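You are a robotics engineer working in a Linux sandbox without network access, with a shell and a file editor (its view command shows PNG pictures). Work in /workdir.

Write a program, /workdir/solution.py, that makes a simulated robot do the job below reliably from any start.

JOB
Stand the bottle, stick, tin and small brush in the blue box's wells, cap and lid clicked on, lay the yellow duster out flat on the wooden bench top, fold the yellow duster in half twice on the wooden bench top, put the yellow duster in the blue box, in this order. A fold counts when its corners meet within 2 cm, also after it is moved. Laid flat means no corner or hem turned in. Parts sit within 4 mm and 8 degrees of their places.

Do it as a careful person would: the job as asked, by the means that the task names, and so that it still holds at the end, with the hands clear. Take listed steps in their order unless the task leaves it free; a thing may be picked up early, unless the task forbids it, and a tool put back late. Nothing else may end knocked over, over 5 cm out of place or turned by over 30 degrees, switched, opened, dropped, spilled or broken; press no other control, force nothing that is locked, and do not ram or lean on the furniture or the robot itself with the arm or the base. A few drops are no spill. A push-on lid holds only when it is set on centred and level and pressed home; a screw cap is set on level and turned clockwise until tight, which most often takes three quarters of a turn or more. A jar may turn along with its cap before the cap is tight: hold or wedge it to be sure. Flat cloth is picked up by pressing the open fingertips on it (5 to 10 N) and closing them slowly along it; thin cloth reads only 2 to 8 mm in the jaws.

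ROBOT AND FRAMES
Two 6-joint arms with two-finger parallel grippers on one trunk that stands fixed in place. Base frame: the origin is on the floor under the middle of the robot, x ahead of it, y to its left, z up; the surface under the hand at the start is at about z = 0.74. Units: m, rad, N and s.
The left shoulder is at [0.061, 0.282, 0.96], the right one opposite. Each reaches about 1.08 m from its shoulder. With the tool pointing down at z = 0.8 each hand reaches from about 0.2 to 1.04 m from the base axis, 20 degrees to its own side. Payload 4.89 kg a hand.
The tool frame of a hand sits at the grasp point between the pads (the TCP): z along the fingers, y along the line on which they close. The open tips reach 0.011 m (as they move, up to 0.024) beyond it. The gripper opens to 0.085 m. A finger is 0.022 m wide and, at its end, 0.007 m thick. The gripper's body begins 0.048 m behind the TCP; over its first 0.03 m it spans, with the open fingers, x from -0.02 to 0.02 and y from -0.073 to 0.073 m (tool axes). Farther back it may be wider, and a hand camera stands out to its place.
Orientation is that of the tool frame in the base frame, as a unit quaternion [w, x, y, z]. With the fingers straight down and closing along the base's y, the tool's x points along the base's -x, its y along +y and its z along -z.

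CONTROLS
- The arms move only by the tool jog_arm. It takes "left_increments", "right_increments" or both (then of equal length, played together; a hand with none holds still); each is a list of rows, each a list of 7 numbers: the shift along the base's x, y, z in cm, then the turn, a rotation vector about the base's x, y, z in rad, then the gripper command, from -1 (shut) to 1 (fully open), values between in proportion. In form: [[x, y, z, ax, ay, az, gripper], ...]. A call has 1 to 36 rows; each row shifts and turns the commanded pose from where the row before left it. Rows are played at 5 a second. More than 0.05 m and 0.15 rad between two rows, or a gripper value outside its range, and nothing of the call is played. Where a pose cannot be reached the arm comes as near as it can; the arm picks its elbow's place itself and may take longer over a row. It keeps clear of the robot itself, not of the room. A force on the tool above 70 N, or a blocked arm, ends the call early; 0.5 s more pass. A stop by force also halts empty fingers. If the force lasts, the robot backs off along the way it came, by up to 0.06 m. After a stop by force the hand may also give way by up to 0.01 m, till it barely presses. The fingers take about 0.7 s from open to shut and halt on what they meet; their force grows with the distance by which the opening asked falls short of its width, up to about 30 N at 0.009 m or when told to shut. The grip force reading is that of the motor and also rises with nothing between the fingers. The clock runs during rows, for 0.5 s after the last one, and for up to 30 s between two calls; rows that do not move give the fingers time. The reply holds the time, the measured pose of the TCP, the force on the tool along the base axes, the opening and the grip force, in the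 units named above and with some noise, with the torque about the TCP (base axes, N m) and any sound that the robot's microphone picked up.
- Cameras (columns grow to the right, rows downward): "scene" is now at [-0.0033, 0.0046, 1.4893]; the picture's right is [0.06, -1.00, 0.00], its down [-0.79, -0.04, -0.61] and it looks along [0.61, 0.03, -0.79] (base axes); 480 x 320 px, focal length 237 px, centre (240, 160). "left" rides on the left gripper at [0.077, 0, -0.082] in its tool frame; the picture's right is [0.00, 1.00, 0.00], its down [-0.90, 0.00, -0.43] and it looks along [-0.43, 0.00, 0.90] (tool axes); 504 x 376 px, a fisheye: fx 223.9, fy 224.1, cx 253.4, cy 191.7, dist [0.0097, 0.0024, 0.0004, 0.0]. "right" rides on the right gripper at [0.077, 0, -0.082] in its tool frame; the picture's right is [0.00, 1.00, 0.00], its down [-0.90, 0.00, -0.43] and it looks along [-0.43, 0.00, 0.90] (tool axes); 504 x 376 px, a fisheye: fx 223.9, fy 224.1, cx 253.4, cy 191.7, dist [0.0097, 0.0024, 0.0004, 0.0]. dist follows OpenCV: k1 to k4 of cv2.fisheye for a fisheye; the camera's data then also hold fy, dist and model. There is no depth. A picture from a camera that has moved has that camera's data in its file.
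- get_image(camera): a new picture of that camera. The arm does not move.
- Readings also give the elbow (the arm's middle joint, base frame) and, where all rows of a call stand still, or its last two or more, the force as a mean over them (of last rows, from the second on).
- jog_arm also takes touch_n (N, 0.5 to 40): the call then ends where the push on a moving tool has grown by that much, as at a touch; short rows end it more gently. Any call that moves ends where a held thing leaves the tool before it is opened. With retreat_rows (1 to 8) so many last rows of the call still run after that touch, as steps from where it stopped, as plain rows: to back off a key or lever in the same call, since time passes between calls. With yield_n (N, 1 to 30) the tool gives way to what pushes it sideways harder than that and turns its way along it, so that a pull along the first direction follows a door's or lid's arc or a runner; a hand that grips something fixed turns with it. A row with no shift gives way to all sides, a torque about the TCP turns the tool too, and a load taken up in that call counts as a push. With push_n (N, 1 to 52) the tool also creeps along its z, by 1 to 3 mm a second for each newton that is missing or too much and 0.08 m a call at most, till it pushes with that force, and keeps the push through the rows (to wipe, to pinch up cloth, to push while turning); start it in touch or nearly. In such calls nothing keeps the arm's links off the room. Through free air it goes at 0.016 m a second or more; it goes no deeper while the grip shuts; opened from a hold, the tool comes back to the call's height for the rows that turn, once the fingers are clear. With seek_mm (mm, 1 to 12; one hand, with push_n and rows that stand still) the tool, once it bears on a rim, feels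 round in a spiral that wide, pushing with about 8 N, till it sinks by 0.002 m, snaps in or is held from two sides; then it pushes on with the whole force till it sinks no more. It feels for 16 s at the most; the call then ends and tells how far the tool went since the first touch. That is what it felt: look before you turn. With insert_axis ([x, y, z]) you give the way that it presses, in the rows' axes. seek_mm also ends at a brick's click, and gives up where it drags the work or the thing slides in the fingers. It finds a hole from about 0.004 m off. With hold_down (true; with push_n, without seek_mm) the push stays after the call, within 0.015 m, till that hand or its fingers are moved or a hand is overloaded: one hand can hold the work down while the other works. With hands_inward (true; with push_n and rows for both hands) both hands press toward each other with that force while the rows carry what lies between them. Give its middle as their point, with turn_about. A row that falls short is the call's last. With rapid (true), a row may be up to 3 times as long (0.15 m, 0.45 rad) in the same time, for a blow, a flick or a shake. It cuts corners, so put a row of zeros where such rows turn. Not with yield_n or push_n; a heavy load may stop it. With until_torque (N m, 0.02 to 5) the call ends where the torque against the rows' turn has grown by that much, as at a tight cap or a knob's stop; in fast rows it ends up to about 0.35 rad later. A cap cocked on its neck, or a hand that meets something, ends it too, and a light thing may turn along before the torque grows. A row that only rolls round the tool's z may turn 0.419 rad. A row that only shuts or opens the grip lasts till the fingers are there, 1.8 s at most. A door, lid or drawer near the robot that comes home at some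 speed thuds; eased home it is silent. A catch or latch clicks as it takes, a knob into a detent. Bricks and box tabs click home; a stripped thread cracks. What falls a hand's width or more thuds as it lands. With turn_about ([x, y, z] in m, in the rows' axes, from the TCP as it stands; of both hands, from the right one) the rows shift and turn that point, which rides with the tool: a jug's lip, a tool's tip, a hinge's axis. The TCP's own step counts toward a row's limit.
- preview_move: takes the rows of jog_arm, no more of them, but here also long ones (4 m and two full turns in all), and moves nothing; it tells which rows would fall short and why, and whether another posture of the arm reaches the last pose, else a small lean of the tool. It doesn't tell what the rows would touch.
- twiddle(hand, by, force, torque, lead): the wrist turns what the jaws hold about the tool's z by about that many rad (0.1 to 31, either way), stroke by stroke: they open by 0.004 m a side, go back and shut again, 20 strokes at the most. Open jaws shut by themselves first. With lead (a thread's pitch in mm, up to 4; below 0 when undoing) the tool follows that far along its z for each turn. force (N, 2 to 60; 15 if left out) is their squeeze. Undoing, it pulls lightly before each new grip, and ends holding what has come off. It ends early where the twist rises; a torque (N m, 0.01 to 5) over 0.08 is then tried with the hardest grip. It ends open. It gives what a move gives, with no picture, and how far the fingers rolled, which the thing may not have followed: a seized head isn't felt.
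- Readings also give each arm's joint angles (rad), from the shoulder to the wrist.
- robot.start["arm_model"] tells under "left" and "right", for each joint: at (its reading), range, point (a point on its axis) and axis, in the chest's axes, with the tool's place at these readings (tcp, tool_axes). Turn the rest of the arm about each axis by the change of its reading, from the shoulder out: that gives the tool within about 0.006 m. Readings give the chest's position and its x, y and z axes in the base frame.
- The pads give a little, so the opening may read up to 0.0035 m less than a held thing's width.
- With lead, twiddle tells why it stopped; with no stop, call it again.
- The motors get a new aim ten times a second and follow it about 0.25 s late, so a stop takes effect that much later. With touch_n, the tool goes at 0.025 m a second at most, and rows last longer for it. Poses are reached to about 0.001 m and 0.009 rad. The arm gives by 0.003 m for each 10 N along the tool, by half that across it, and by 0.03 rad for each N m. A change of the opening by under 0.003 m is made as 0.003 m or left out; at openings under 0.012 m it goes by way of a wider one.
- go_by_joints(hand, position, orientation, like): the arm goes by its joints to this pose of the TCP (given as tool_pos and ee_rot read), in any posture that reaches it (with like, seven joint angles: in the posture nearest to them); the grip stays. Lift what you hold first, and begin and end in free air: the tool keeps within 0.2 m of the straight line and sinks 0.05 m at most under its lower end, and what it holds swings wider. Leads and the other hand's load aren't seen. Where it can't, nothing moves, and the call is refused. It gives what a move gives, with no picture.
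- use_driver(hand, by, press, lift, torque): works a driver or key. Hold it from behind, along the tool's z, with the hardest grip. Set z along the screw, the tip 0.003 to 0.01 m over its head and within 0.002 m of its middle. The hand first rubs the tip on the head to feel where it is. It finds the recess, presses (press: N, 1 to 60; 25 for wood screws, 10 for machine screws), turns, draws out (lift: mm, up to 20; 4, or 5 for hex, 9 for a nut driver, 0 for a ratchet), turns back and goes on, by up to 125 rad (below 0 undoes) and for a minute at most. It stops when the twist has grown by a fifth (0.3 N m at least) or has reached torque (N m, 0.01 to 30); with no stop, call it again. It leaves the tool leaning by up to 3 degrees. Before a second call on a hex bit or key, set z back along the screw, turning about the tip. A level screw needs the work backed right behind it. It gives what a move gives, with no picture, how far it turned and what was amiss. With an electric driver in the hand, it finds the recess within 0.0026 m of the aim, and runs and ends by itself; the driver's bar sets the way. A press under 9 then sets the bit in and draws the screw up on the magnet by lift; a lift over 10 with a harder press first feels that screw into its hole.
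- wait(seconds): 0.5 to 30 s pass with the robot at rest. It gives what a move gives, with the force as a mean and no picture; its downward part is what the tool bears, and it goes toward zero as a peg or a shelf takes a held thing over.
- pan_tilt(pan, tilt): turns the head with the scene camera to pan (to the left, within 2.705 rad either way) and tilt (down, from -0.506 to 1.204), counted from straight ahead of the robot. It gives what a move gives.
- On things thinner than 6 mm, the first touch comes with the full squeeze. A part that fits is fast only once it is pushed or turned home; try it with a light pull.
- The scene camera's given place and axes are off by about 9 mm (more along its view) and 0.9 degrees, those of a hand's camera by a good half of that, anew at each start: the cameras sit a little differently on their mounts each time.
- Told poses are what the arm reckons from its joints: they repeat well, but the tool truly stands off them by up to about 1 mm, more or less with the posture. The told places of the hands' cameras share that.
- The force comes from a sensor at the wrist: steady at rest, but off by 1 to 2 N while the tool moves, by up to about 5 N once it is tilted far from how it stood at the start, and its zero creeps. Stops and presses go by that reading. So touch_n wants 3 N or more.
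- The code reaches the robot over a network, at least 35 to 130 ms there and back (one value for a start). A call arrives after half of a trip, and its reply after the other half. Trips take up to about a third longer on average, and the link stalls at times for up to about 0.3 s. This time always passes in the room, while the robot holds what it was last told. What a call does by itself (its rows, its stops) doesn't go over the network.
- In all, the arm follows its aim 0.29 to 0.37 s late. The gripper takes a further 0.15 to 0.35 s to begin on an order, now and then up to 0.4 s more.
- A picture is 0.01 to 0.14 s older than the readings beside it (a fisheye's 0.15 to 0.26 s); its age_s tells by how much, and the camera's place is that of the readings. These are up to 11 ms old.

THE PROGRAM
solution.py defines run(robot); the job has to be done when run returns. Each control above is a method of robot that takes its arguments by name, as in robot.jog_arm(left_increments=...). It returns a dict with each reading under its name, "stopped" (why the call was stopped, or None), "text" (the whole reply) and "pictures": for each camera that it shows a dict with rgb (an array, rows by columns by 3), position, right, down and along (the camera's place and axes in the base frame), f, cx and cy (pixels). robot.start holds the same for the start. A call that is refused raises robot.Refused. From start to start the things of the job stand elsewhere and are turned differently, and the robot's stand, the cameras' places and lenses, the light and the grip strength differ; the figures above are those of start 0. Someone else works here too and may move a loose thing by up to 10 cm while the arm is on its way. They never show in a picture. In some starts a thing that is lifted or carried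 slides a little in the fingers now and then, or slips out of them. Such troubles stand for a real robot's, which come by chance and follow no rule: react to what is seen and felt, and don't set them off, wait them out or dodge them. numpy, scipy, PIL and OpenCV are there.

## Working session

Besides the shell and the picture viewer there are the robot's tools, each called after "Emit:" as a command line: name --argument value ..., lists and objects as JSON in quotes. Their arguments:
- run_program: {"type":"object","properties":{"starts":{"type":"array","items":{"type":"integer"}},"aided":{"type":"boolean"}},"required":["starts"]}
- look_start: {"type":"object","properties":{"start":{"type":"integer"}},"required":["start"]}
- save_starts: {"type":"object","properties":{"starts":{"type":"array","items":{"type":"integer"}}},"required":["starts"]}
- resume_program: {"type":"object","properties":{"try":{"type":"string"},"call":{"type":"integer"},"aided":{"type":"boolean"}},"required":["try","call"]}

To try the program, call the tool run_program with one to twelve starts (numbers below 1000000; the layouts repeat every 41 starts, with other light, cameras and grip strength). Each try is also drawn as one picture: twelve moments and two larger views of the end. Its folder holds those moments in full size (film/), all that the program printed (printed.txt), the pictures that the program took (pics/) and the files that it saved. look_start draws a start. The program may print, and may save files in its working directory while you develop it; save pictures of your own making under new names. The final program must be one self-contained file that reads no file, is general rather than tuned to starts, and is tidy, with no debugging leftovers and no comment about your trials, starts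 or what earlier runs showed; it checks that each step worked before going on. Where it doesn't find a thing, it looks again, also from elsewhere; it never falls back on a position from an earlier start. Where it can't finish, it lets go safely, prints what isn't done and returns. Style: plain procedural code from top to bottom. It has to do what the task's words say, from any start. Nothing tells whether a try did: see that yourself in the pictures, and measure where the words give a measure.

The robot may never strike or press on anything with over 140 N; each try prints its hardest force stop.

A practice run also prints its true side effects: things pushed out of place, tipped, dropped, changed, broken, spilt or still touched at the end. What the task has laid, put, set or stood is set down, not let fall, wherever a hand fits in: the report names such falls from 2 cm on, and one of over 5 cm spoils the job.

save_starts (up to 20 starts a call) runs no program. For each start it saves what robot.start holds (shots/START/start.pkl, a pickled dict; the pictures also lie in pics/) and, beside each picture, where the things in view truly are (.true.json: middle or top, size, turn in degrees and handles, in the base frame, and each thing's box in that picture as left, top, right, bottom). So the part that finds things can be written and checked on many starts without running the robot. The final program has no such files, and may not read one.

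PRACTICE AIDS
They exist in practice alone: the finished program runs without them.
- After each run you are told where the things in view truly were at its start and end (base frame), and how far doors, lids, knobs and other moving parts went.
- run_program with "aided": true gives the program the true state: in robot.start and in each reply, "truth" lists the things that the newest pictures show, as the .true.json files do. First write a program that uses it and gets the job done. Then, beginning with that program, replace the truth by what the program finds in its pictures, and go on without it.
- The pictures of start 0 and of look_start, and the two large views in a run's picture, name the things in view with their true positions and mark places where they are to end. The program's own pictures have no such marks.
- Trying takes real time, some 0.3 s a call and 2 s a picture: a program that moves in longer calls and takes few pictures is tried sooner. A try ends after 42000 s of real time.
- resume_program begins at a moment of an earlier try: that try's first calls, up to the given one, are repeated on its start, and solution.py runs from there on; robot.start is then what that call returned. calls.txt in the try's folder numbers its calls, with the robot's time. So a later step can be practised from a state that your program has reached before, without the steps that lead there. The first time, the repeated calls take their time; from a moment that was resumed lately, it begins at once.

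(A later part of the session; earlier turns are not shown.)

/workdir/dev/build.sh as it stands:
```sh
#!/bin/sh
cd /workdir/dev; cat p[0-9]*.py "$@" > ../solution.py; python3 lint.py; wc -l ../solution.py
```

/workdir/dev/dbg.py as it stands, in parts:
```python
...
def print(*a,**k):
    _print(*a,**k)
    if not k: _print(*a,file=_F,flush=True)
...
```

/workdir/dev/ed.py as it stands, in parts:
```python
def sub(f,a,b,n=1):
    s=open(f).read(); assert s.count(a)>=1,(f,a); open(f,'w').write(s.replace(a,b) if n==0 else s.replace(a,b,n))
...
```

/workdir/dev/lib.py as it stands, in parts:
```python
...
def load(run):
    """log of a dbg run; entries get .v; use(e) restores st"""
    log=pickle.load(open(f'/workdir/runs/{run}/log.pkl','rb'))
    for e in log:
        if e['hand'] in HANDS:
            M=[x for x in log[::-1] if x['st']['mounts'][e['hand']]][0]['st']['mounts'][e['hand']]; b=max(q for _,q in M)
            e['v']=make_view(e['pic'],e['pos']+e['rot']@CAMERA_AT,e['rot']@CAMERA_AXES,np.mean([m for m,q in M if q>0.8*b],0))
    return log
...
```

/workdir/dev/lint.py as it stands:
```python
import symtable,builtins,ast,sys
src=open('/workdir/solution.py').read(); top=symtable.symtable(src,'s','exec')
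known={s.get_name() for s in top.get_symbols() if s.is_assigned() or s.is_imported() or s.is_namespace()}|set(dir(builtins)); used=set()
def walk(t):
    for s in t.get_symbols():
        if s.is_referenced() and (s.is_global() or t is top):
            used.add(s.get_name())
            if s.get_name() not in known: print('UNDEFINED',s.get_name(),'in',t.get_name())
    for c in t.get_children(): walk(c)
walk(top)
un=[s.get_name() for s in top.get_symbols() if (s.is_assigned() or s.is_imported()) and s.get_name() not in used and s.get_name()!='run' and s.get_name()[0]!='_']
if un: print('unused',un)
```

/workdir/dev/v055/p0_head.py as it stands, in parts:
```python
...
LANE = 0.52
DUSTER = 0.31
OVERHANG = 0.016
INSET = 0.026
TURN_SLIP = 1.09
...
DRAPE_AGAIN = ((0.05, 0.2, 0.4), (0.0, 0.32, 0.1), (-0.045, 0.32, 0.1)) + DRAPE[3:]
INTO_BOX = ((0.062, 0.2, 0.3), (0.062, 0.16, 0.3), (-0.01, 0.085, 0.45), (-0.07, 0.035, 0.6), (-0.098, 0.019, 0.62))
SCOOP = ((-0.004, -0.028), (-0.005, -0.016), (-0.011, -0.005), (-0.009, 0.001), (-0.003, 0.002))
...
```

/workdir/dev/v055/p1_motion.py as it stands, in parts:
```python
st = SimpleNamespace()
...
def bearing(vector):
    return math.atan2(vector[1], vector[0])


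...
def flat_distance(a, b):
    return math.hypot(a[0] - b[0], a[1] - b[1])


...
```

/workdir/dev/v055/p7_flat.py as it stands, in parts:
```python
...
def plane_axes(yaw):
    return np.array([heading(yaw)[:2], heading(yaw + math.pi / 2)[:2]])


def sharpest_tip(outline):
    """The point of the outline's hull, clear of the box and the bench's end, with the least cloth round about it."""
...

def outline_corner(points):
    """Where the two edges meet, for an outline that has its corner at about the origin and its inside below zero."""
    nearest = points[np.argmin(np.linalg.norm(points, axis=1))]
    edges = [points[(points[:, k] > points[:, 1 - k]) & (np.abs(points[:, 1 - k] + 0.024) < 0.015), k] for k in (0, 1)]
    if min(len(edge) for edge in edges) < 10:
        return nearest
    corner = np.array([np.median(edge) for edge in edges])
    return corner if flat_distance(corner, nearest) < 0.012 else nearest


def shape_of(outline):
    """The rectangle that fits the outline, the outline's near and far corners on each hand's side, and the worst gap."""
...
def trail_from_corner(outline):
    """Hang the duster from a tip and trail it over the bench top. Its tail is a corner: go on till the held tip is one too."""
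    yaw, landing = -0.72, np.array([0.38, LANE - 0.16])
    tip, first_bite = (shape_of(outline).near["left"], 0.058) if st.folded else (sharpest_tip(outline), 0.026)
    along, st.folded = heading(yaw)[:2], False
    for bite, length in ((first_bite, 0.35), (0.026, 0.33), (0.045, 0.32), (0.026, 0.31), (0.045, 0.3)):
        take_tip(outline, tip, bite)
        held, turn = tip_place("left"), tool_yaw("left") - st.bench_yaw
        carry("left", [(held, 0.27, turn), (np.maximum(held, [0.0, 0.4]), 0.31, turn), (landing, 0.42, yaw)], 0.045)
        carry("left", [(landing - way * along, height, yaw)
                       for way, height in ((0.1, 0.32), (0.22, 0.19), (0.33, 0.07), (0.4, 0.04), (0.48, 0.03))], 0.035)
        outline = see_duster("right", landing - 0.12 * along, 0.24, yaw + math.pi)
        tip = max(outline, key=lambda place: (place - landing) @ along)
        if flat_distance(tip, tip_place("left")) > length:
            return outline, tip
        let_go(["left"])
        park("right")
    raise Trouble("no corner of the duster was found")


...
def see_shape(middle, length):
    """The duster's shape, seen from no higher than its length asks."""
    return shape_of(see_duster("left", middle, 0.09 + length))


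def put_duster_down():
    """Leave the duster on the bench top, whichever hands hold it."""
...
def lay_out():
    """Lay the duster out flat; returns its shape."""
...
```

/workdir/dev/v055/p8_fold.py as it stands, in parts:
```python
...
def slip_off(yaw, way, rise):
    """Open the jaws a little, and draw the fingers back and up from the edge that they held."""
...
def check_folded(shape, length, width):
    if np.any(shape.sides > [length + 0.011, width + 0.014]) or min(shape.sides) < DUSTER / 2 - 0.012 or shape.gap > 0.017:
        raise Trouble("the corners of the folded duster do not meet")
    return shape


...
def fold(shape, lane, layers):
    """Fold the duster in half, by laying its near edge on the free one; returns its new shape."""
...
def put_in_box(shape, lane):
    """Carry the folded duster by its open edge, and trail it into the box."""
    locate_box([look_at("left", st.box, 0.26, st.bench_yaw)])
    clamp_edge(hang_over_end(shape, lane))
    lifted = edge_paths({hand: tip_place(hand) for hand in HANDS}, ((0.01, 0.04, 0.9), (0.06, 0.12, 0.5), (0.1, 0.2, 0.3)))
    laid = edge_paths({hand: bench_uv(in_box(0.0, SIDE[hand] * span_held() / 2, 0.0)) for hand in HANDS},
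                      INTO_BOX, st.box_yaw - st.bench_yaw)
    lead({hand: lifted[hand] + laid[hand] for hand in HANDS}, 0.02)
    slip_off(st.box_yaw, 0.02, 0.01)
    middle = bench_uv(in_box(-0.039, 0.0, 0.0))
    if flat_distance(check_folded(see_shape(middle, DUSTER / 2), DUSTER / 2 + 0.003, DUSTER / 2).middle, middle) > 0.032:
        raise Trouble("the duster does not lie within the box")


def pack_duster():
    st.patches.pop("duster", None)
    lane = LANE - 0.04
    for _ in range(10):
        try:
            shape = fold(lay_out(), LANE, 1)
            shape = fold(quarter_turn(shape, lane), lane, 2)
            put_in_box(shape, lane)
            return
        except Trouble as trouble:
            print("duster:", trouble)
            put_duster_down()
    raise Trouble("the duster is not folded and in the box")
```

View /tmp/m.png

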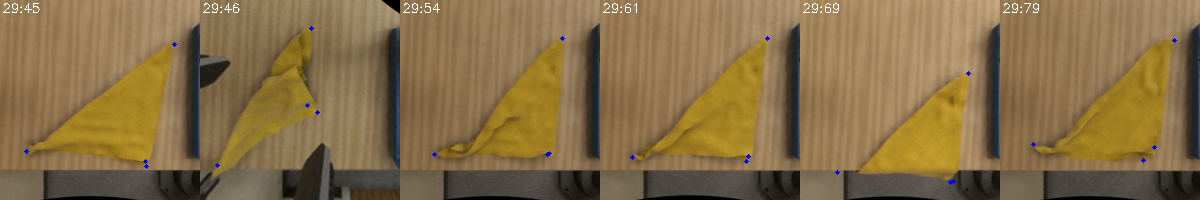

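```bash
cd /workdir/dev; cat > /tmp/e.py <<'EOF'
from ed import *
sub('p7_flat.py','''def outline_corner(points):''','''def blunt_corner(outline):
    """If the duster lies doubled along its diagonal, the corner at which its two layers are open; otherwise None."""
    hull = cv2.convexHull(np.float32(outline))[:, 0]
    first, last = np.unravel_index(np.argmax(np.linalg.norm(hull[:, None] - hull, axis=2)), (len(hull), len(hull)))
    heights = np.abs((hull - hull[first]) @ plane_axes(bearing(hull[last] - hull[first]))[1])
    triangle = flat_distance(hull[first], hull[last]) * heights.max() / 2
    return hull[np.argmax(heights)] if max(0.024, cv2.contourArea(np.float32(outline)) / 1.36) < triangle else None


def first_hold(outline):
    """The tip to lift the duster by, and how far inside it: where it lies in layers, far enough to get only the upper one."""
    if st.folded:
        return shape_of(outline).near["left"], 0.058
    corner = blunt_corner(outline)
    return (sharpest_tip(outline), 0.026) if corner is None else (corner, 0.075)


def outline_corner(points):''')
sub('p7_flat.py','''(shape_of(outline).near["left"], 0.058) if st.folded else (sharpest_tip(outline), 0.026)''','first_hold(outline)')
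sub('p8_fold.py','''    if np.any(shape.sides > [length + 0.011, width + 0.014]) or min(shape.sides) < DUSTER / 2 - 0.012 or shape.gap > 0.017:''',
'''    if np.any(shape.sides > [length + 0.011, 1.025 * width + 0.006]) or min(shape.sides) < DUSTER / 2 - 0.009 or shape.gap > 0.012:''')
sub('p8_fold.py','slip_off(st.box_yaw, 0.02, 0.01)','slip_off(st.box_yaw, 0.018, 0.016)')
sub('p8_fold.py','DUSTER / 2 + 0.003, DUSTER / 2)','DUSTER / 2, DUSTER / 2)')
sub('p0_head.py','(-0.07, 0.035, 0.6), (-0.098, 0.019, 0.62))','(-0.062, 0.035, 0.6), (-0.09, 0.019, 0.62))')
sub('p0_head.py','DUSTER = 0.31\n','DUSTER = 0.31\nPATIENCE = 2400\n')
sub('p8_fold.py','''    for _ in range(10):
        try:
            shape = fold(lay_out()''','''    for _ in range(15):
        if st.reply["time_s"] > PATIENCE:
            break
        try:
            shape = fold(lay_out()''')
sub('p7_flat.py','''            return shape
        ends =''','''            return shape
        if st.reply["time_s"] > PATIENCE:
            break
        ends =''')
EOF
PYTHONPATH=. python3 /tmp/e.py; cat > t41.py <<'EOF'
from lib import *
for r,i,o,C,op in pickle.load(open('/tmp/outl.pkl','rb')):
    b=blunt_corner(o)
    if b is not None: print(r[:3]+'s'+r[9:],i,b,np.sort(np.linalg.norm(C[:,:2]-b,axis=1)),op)
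EOF
python3 t41.py; cd ../runs; for d in 051_start*; do echo "$d: $(grep -hE '^(F1|F2|BOX)' $d/say.txt | tr '\n' ';')"; done
```

```text
051s12 54 [0.12 0.47] [0.   0.04 0.17 0.28] 0.3
051s14 35 [-0.01  0.39] [0.02 0.02 0.25 0.25] 0.4
051s16 40 [0.1  0.51] [0.01 0.05 0.27 0.27] 0.37
051s6 42 [-0.01  0.36] [0.01 0.02 0.24 0.3 ] 0.37
055s15 35 [-0.    0.38] [0.02 0.03 0.23 0.25] 0.41
055s16 36 [0.11 0.56] [0.06 0.12 0.23 0.25] 0.4
055s16 43 [-0.    0.36] [0.01 0.03 0.23 0.27] 0.37
055s16 48 [0.32 0.38] [0.04 0.25 0.27 0.28] 0.36
055s16 55 [0.01 0.37] [0.   0.21 0.22 0.25] 0.31
055s29 45 [0.01 0.39] [0.   0.01 0.29 0.3 ] 0.47
055s29 54 [0.04 0.37] [0.01 0.01 0.28 0.29] 0.41
055s29 61 [0.04 0.38] [0.01 0.02 0.28 0.28] 0.43
055s29 62 [0.04 0.38] [0.01 0.02 0.28 0.28] 0.43
055s29 69 [-0.01  0.37] [0.02 0.02 0.24 0.28] 0.4
055s29 70 [-0.01  0.37] [0.02 0.02 0.24 0.28] 0.39
055s29 79 [0.04 0.37] [0.02 0.02 0.28 0.29] 0.48
055s29 86 [0.05 0.37] [0.03 0.05 0.24 0.31] 0.44
055s6 83 [-0.01  0.37] [0.01 0.02 0.25 0.3 ] 0.46
055s6 84 [0.12 0.43] [0.   0.04 0.29 0.3 ] 0.57
048s5 35 [-0.    0.37] [0.01 0.01 0.23 0.28] 0.36
051_start11: F1 pairs 1 3 seen 155 316 5;F2 spread 11 seen 162 160 3;BOX spread 6 seen 149 161 7;
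051_start12: 
051_start14: F1 pairs 8 9 seen 156 315 6;F2 spread 26 seen 155 157 23;
051_start15: F1 pairs 7 10 seen 156 313 7;F2 spread 9 seen 156 159 8;BOX spread 10 seen 147 156 5;
051_start16: F1 pairs 1 7 seen 157 317 6;F2 spread 7 seen 163 159 4;BOX spread 8 seen 149 158 7;
051_start17: 
051_start19: F1 pairs 7 12 seen 157 316 7;F2 spread 17 seen 158 162 4;BOX spread 24 seen 153 160 4;
051_start21: F1 pairs 5 6 seen 155 314 6;F2 spread 25 seen 156 158 16;BOX spread 26 seen 155 157 14;
051_start23: F1 pairs 6 9 seen 156 313 7;F2 spread 28 seen 159 163 7;BOX spread 141 seen 159 164 11;
051_start6: F1 pairs 8 9 seen 155 314 6;F2 spread 12 seen 162 158 4;BOX spread 9 seen 153 160 6;
051_start7: F1 pairs 8 9 seen 154 313 5;F2 spread 12 seen 160 159 5;BOX spread 28 seen 145 157 9;
051_start8: F1 pairs 5 6 seen 155 315 5;F2 spread 12 seen 158 157 13;BOX spread 12 seen 155 156 9;
```

```bash
cd /workdir/dev; cat p5_parts.py
```

```text
# ---------------------------------------------------------------- the parts

def grip_width(name, turn):
    """The width of a part between jaws whose yaw is turned by this much from the part's own."""
    size = PARTS[name].size
    return 2 * (size[int(abs(math.cos(turn)) > 0.7)] if np.ndim(size) else size)


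def grasp_pose(name, place, yaw, tilt, width):
    """The pose that holds an upright part, the fingers tilted about the line on which they close."""
    part, lean = PARTS[name], tilt * heading(yaw)[:2]
    contact = place + (part.height - part.depth + 0.006 * math.cos(tilt) + 0.011 * abs(math.sin(tilt))) * UP
    return contact - attitude(yaw, lean).apply([0, 0, tip_length(width) - 0.006]), yaw, lean


def room_for(hand, position, yaw, lean, width, cylinders):
    """The gripper's clearance in this pose, or None if the arm cannot come down to it from above."""
    if can_reach(hand, position, yaw, lean) and can_reach(hand, position + 0.08 * UP, yaw, lean):
        arm = arm_shape(hand, position, attitude(yaw, lean))[2]
        return clearance(np.r_[gripper_balls(position, yaw, lean, width), arm], cylinders)
    return None


def seat_yaws(name, turn):
    """The yaws in which a hand may set the part in, the best first."""
    if name == "brush":
        return [st.box_yaw + turn, st.box_yaw + turn + math.pi]
    return [st.box_yaw + side * (math.pi / 2 + off) for off in (0, 0.4, -0.4, 0.8, -0.8) for side in (1, -1)]


def seating_yaw(hand, name, turn, tilt):
    """The yaw in which the hand has most room to set the part in, or None."""
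    width, cylinders = grip_width(name, turn), posts(name, "box", "duster", *PARTS[name].closes[:1])
    rooms = [(room_for(hand, *grasp_pose(name, seat(name), yaw, tilt, width), width + 0.01, cylinders), yaw)
             for yaw in seat_yaws(name, turn)]
    rooms = [(min(room, 0.006), yaw) for room, yaw in rooms if room is not None and room > 0.001]
    return max(rooms, key=lambda option: option[0])[1] if rooms else None


def plan_grasp(name, *leaving_out):
    """The hand, its turn from the part's yaw and its tilt that take the part best and can also set it in."""
    place, part_yaw = st.places[name]
    cylinders, options = posts(name, *leaving_out), []
    cylinders = cylinders[np.hypot(*(cylinders[:, :2] - place[:2]).T) < 0.2]
    turns = np.arange(4) * math.pi / 2 if name == "brush" else np.arange(24) * math.pi / 12
    for tilt in sorted(np.arange(-8, 9) / 10, key=abs):
        if options and min(options)[0] < abs(tilt):
            break
        for hand in HANDS:
            for turn in turns:
                width = grip_width(name, turn)
                position, yaw, lean = grasp_pose(name, place, part_yaw + turn, tilt, width)
                room = room_for(hand, position, yaw, lean, width + 0.012, np.r_[cylinders, np.zeros((1, 4))])
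                if room is not None and room > 0.0005 and seating_yaw(hand, name, turn, tilt) is not None:
                    cost = (abs(tilt) + 25 * max(0.0, 0.012 - room) + 0.05 * (hand == "right") + 4 * (width - 0.02)
                            + 0.04 * abs(wrap(yaw - arm_heading(hand, position))))
                    options.append((cost - 4 * (grip_width(name, 0.0) - 0.02), hand, turn, tilt))
    return min(options)[1:] if options else None


def check_hold(hand, width):
    if not width - 0.007 < opening(hand) < width + 0.002:
        raise Trouble("the part is not in the %s hand" % hand)


def cloth_at_fingers(view, middle, yaw, width):
    """Whether the view shows the duster where the fingers would close on a low part."""
    if middle[2] > TABLE + 0.032:
        return False
    swept = [grid_points(middle + side * (width / 2 + 0.003) * heading(yaw + math.pi / 2), yaw, 0.012, 0.006, 0.003)
             for side in (-1, 1)]
    return any(np.nanmean(sample(likeness(view, YELLOW), project(view, points))) > 0.08 for points in swept)


def take(name):
    """Pick a part up; returns the hand, its turn from the part's yaw and its tilt."""
    plan, height = plan_grasp(name) or plan_grasp(name, "duster"), 0.05
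    for _ in range(6):
        if plan is None:
            raise Trouble("there is no way to take hold of the %s" % name)
        hand, turn, tilt = plan
        width = grip_width(name, turn)
        place, yaw = st.places[name]
        position, tool_yaw, lean = grasp_pose(name, place, yaw + turn, tilt, width)
        st.grip[hand] = grip_command(width + 0.012)
        go(hand, position + (PARTS[name].depth + height) * UP, tool_yaw, lean)
        view = look(hand)
        found = measure_part(view, name, place)
        if found is None:
            st.not_upright[name].append(place)
            raise Trouble("the %s is not where it was" % name)
        st.places[name] = found[0], yaw + wrap(found[1] - yaw, math.pi)
        if height < 0.05 and flat_distance(found[0], place) < 0.004:
            break
        if flat_distance(found[0], place) > 0.006:
            plan = plan_grasp(name) or plan_grasp(name, "duster")
        height = 0.022
    place, yaw = st.places[name]
    position, tool_yaw, lean = grasp_pose(name, place, yaw + turn, tilt, width)
    if cloth_at_fingers(view, place + (PARTS[name].height - PARTS[name].depth / 2) * UP, tool_yaw, width):
        pull_duster_from(place)
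        raise Trouble("the duster lay on the %s" % name)
    settle(hand, at_height(position, tool_position(hand)[2]), tool_yaw, lean)
    if settle(hand, position, tool_yaw, lean, 0.005, touch_n=8):
        raise Trouble("the fingers met something on their way to the %s" % name)
    set_jaws([hand], width - 0.002)
    play({hand: [[0.0] * 6 + [-1.0]] * 2})
    check_hold(hand, width)
    to_tool = tool_rotation(hand).inv()
    st.load[hand] = name, to_tool.apply(place - tool_position(hand)) * [1, 0, 1], to_tool * Rotation.from_euler("z", yaw)
    return hand, turn, tilt


def carrying_pose(hand, foot, yaw):
    """The pose of the hand in which its load stands upright at foot, with the hand at about this yaw."""
    _, offset, turn = st.load[hand]
    rotation = turn.inv()
    rotation = Rotation.from_euler("z", yaw - yaw_and_lean(rotation)[0]) * rotation
    return (foot - rotation.apply(offset), *yaw_and_lean(rotation))


def load_foot(hand):
    return tool_position(hand) + tool_rotation(hand).apply(st.load[hand][1])


def measure_load(hand, view):
    """See whether the part has slid or tipped between the fingers, and if so take it as it now sits."""
    name, _, turn = st.load[hand]
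    before = tool_rotation(hand) * turn
    if name != "brush":
        before = before * Rotation.from_euler("z", bearing(turn.inv().apply([0, 1, 0])) - math.pi / 2)
    across = np.abs((before.inv() * tool_rotation(hand)).apply([0, 1, 0]))[:2] > 0.7
    spans = [*np.where(across, 0.001, 0.01), 0.012, *(0.15 * across), 0]
    foot, rotation, quality = fit_part(view, name, load_foot(hand), before, spans)
    points = silhouette(PARTS[name].tiers, before.inv().apply(view.position - load_foot(hand)))[0]
    moved = project(view, foot + rotation.apply(points)) - project(view, load_foot(hand) + before.apply(points))
    if quality > 0.2 and np.linalg.norm(moved, axis=1).mean() > 4.5:
        to_tool = tool_rotation(hand).inv()
        st.load[hand] = name, to_tool.apply(foot - tool_position(hand)), to_tool * rotation


def find_seat(view, name):
    """Where the view shows that the part's foot belongs, or None."""
    part = PARTS[name]
    if part.well:
        found = fit_wells(view) or (find_box([view], grid_points(st.box, st.box_yaw, 0.13, 0.13, 0.01), st.box_yaw)
                                    and fit_box(view) and fit_wells(view))
        return seat(name) if found else None
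    found = measure_part(view, part.closes[0], seat(part.closes[0]), FOAM - WELL_FLOOR)
    return found and found[0] + part.closes[1] * UP


def lower_load(hand, target, yaw, entry):
    """Lower the load till it bears; returns how far its foot then is above the target."""
    settle(hand, *carrying_pose(hand, at_height(target, load_foot(hand)[2]), yaw))
    if not settle(hand, *carrying_pose(hand, target + (entry + 0.006) * UP, yaw), 0.005, touch_n=6):
        play({hand: [[0, 0, -0.2, 0, 0, 0, -1.0]] * int(entry / 0.002 + 7)}, touch_n=5)
    return load_foot(hand)[2] - target[2]


def release(hand, width):
    """Open the fingers a little and lift them off."""
    name = st.load[hand][0]
    st.places[name], st.load[hand] = (load_foot(hand), st.box_yaw), None
    set_jaws([hand], width + 0.01)
    play({hand: still_rows(hand, 2)})
    shift(hand, (PARTS[name].depth + 0.02) * UP, 0.02)


def set_in(hand, name, turn, tilt):
    """Carry the held part to its well, or onto the part that it closes, and let go of it there."""
    part, width = PARTS[name], grip_width(name, turn)
    entry = FOAM - WELL_FLOOR if part.well else PARTS[part.closes[0]].height - part.closes[1]
    for attempt in range(2):
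        yaw = seating_yaw(hand, name, turn, tilt)
        if yaw is None:
            break
        hover = seat(name) + (entry + 0.03) * UP + (0.025 + np.max(part.size)) * heading(yaw)
        cylinders = posts(name)
        while clearance(load_balls(hand, *carrying_pose(hand, hover, yaw)), cylinders) < 0.015:
            hover += 0.005 * UP
        go(hand, *carrying_pose(hand, hover, yaw), 0.03)
        check_hold(hand, width)
        view = look(hand)
        if attempt:
            measure_load(hand, view)
        target = find_seat(view, name)
        if target is None:
            break
        yaw += wrap(st.box_yaw + turn - yaw, math.pi) * (name == "brush")
        short = lower_load(hand, target, yaw, entry)
        check_hold(hand, width)
        if short > 0.005:
            play({hand: still_rows(hand, 30)}, push_n=8, seek_mm=4, insert_axis=[0, 0, -1])
            short = load_foot(hand)[2] - target[2]
        if -0.008 < short < 0.005 + 0.002 * bool(part.well):
            release(hand, width)
            return
        shift(hand, 0.02 * UP, 0.01)
    raise Trouble("the %s did not go in" % name)


def press_home(hand, name):
    """Press a cap or lid on with the shut fingertips, till it clicks."""
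    top = st.places[name][0] + PARTS[name].height * UP
    yaw = seating_yaw(hand, name, 0.0, 0.0)
    st.grip[hand] = -1.0
    go(hand, top + (tip_length(0.0) + 0.02) * UP, yaw)
    play({hand: still_rows(hand, 4)})
    settle(hand, top + (tip_length(0.0) + 0.005) * UP, yaw)
    play({hand: [[0, 0, -0.2, 0, 0, 0, -1.0]] * 10}, touch_n=4)
    for force in (30, 50):
        play({hand: still_rows(hand, 10)}, push_n=force)
        if any("snap" in line or "click" in line for line in st.heard):
            break
    shift(hand, 0.03 * UP, 0.015)
    if not any("snap" in line or "click" in line for line in st.heard):
        raise Trouble("the %s did not click on" % name)


def see_at_seat(view, name):
    """The part's place and yaw, if the view shows it at its seat."""
    found = measure_part(view, name, seat(name), FOAM - WELL_FLOOR if PARTS[name].well else 0.0)
    return found if found and flat_distance(found[0], seat(name)) < 0.008 else None


def check_seated(hand, name):
    """Look at a part that has been set in."""
    yaw = tool_yaw(hand)
    st.grip[hand] = 1.0
    go(hand, at_height(seat(name) + 0.04 * heading(yaw), 0.9), yaw)
    found = see_at_seat(look(hand), name)
    if found is None:
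        raise Trouble("the %s does not sit in its place" % name)
    st.places[name] = found


def free_spot(hand, suits):
    """The nearest spot of the bench top, and the hand's yaw there, at which there is room for its load."""
    cylinders, spots = posts(st.load[hand][0]), bench_points(0.02)[3:-3, 3:-3].reshape(-1, 3)
    for spot in sorted(spots, key=lambda spot: flat_distance(spot, tool_position(hand))):
        if clearance(np.array([[*spot, 0.065]]), cylinders) > 0:
            for turn in (0.0, 0.8, -0.8, 1.6, -1.6, 2.4, -2.4, math.pi):
                room = room_for(hand, *carrying_pose(hand, spot, tool_yaw(hand) + turn), opening(hand) + 0.01, cylinders)
                if room is not None and room > 0.005 and suits(spot, turn):
                    return spot, tool_yaw(hand) + turn
    return None


def lay_aside(hand, suits):
    """Lower the hand's load onto a free spot of the bench top, or onto what is under it if there is none."""
    found = free_spot(hand, suits)
    if found:
        go(hand, *carrying_pose(hand, found[0] + 0.025 * UP, found[1]), 0.03)
        lower_load(hand, *found, 0.004)
    else:
        play({hand: [[0, 0, -0.4, 0, 0, 0, -1.0]] * 60}, touch_n=5)
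    release(hand, opening(hand))


def free_hand(hand):
    """After a mishap, set down what the hand still holds, open it and lift it."""
    if st.load[hand] is not None and opening(hand) > 0.015:
        try:
            lay_aside(hand, lambda spot, turn: True)
        except Trouble as trouble:
            print(trouble)
    st.load[hand] = None
    if st.grip[hand] < -0.9:
        st.grip[hand] = grip_command(opening(hand) + 0.012)
        play({hand: still_rows(hand, 4)})
    if tool_position(hand)[2] < 0.9:
        shift(hand, 0.06 * UP, 0.02)


def best_lie(views, lies, places, yaws, cell=0.003):
    """The lie, place and yaw that explain most of what the views show, and the share of the part's skin that they do show."""
    places, options = places.reshape(-1, 3), []
    for lie in lies:
        for yaw in yaws:
            back = Rotation.from_euler("z", -yaw)
            patterns = [lie_pattern(lie, back.apply(unit(view.position - places.mean(0))), cell) for view in views]
            shown = sum(pattern_scores([view], pattern, places, yaw) for view, pattern in zip(views, patterns))
            area = sum(max(weight, 0) for pattern in patterns for _, _, weight in pattern)
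            options.append((shown.max() - 0.35 * area, lie, places[np.argmax(shown)], yaw, shown.max() / area))
    return max(options, key=lambda option: option[0])[1:]


def showing(views, point):
    return [view for view in views if np.isfinite(sample(view.tint, project(view, point), np.nan)).all()]


def likely_places(views, name, lies):
    """Up to four places at which the views may show the part, the likeliest first."""
    places, yaws = on_ground(bench_points(0.006)[2:-2, 2:-2].reshape(-1, 3)), np.arange(12) * math.pi / 6
    for other in [seat(name)] + [place for other, (place, _) in st.places.items() if other != name]:
        places = places[np.hypot(*(places - other)[:, :2].T) > 0.03]
    for green in st.patches["tray"][0][::4] if name == "cap" and "tray" in st.patches else ():
        places = places[np.hypot(*(places[:, :2] - green).T) > 0.02]
    found, best = [], []
    for lie in lies:
        pattern = lie_pattern(lie, UP, 0.006)
        colour = max(pattern, key=lambda item: item[2])[0]
        free = places_showing(views, colour, places[(places[:, 2] < TABLE + 0.02) | (colour != DARK)], 0.8 * lie.height)
        scores = np.max([pattern_scores(views, pattern, free, yaw) for yaw in yaws], 0)
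        for _ in range(3):
            near = free[np.argmax(scores)]
            scores[np.hypot(*(free - near)[:, :2].T) < 0.04] = -np.inf
            if showing(views, near):
                found.append(best_lie(showing(views, near), [lie], grid_points(near, 0.0, 0.009, 0.009, 0.003), yaws, 0.004))
    for _, place, _, share in sorted(found, key=lambda option: -option[3]):
        if share > 0.12 and all(flat_distance(place, other) > 0.035 for other in best):
            best.append(place)
    if name in st.places and all(flat_distance(st.places[name][0], other) > 0.02 for other in best[:3]):
        best.insert(1, st.places[name][0])
    return best[:4]


def see_lie(views, name, lies, near):
    """Look closely at a place: the part's lie there, where to hold it, the yaw from its foot end, and how well that fits."""
    hand = min(HANDS, key=lambda hand: flat_distance(shoulder(hand), near))
    park(HANDS[hand == "left"])
    close = [look_at(hand, near + 0.02 * heading(st.bench_yaw), 0.15, st.bench_yaw)]
    lie, place, yaw, share = best_lie(close + showing(views, near), lies,
                                      on_ground(grid_points(near, 0.0, 0.036, 0.036, 0.003)), np.arange(24) * math.pi / 12)
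    if name == "cap" and lie is lies[1] and share > 0.25:
        facing = arm_heading(hand, place) + wrap(yaw - arm_heading(hand, place), math.pi)
        close.append(look_at(hand, place - 0.055 * heading(facing), 0.1, facing))
        lie, place, yaw, _ = best_lie(close, [lie], grid_points(place, 0.0, 0.012, 0.012, 0.002), [yaw, yaw + math.pi])
    return best_lie(close, [lie], grid_points(place, 0.0, 0.006, 0.006, 0.001), yaw + np.linspace(-0.25, 0.25, 11), 0.002)


def find_lie(views, name):
    """The lie, place and yaw of a part that may have toppled, or None."""
    lies, seen = ways_to_lie(name), []
    for near in likely_places(views, name, lies):
        seen.append(see_lie(views, name, lies, near))
        if seen[-1][3] > 0.45:
            break
    best = max(seen, key=lambda option: option[3], default=None)
    return best[:3] if best and best[3] > 0.26 else None


def toppled_grasp(name, lie, place, yaw, to_tip):
    """A hand and its pose that take a toppled part, or None; to tip it, the fingers must point well towards its foot end."""
    cylinders = posts(name, "duster")
    for tilt in (0.8, 0.7, 0.9, 0.6, 1.0) if to_tip else sorted(np.arange(-9, 6) / 10, key=abs):
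        lean = -tilt * heading(yaw)[:2]
        contact = place + max(0.004 + 0.006 * math.cos(tilt) + 0.011 * abs(math.sin(tilt)), lie.height / 2 - 0.004) * UP
        for facing in (yaw, yaw + math.pi):
            position = contact - attitude(facing, lean).apply([0, 0, tip_length(lie.width) - 0.006])
            camera_above_foot = (position + attitude(facing, lean).apply(CAMERA_AT) - place) @ heading(yaw) + lie.grip
            for hand in HANDS:
                room = room_for(hand, position, facing, lean, lie.width + 0.016, cylinders)
                if room is not None and room > 0.002 and (camera_above_foot > 0.04 or not to_tip):
                    return hand, position, facing, lean
    return None


def tip_up(name, lie, place, yaw):
    """Take a toppled part and stand it on its foot end; or first lay it where a hand can take it that way."""
    direct = toppled_grasp(name, lie, place, yaw, True)
    grasp = direct or toppled_grasp(name, lie, place, yaw, False)
    if grasp is None:
        raise Trouble("there is no way to take hold of the toppled %s" % name)
    hand, position, facing, lean = grasp
    st.grip[hand] = grip_command(lie.width + 0.016)
    go(hand, position + 0.05 * UP, facing, lean)
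    if settle(hand, position, facing, lean, 0.005, touch_n=8) and tool_position(hand)[2] > position[2] + 0.005:
        raise Trouble("the fingers met something on their way to the toppled %s" % name)
    set_jaws([hand], lie.width - 0.002)
    play({hand: [[0.0] * 6 + [-1.0]] * 2})
    check_hold(hand, lie.width + 0.001)
    foot, rotation = place, Rotation.from_euler("z", yaw)
    if direct:
        foot = place + lie.height / 2 * UP - lie.grip * heading(yaw)
        rotation = Rotation.from_euler("zyz", [math.pi / 2, math.pi / 2, yaw])
    to_tool = tool_rotation(hand).inv()
    st.load[hand] = name, to_tool.apply(foot - tool_position(hand)) * [1, 0, 1], to_tool * rotation
    shift(hand, 0.08 * UP, 0.02)
    lay_aside(hand, lambda spot, turn: direct or toppled_grasp(name, lie, spot, yaw + turn, True))


def find_again(name):
    """After a mishap, look for the part anew, at its seat too, and stand it up if it has toppled."""
    for _ in range(4):
        views = survey()
        if st.lifted == name:
            st.lifted = None
            found = see_at_seat(look_at("left", seat(name), 0.17, st.bench_yaw), name)
            if found:
                st.places[name] = found
                return
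        found = name in SKINS and find_lie(views, name)
        if not found:
            return
        lie, place, yaw = found
        st.places[name] = place, yaw + math.pi / 2
        if lie.upright:
            return
        tip_up(name, lie, place, yaw)
    raise Trouble("the %s does not stand" % name)


def pack_part(name):
    """Stand one part in its well, or click it onto the part that it closes."""
    for attempt in range(8):
        try:
            if attempt:
                find_again(name)
            elif not st.rounds:
                survey()
            if name not in st.places:
                raise Trouble("the %s was not found" % name)
            hand, turn, tilt = take(name)
            st.heard, st.lifted = [], name
            set_in(hand, name, turn, tilt)
            if not PARTS[name].well:
                press_home(hand, name)
            check_seated(hand, name)
            st.done.append(name)
            return
        except Trouble as trouble:
            print("%s: %s" % (name, trouble))
            for hand in HANDS:
                free_hand(hand)
    raise Trouble("the %s is not in the box" % name)
```

```bash
cd /workdir/dev; ./build.sh; python3 smoke.py 0 39; mkdir -p v056; cp p[0-9]*.py v056/
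```

```text
1885 ../solution.py
  lean added left [-0.028  0.686  0.193] 0.05
0 ok, time 309
  lean added left [-0.028  0.686  0.193] 0.05
39 ok, time 310
```

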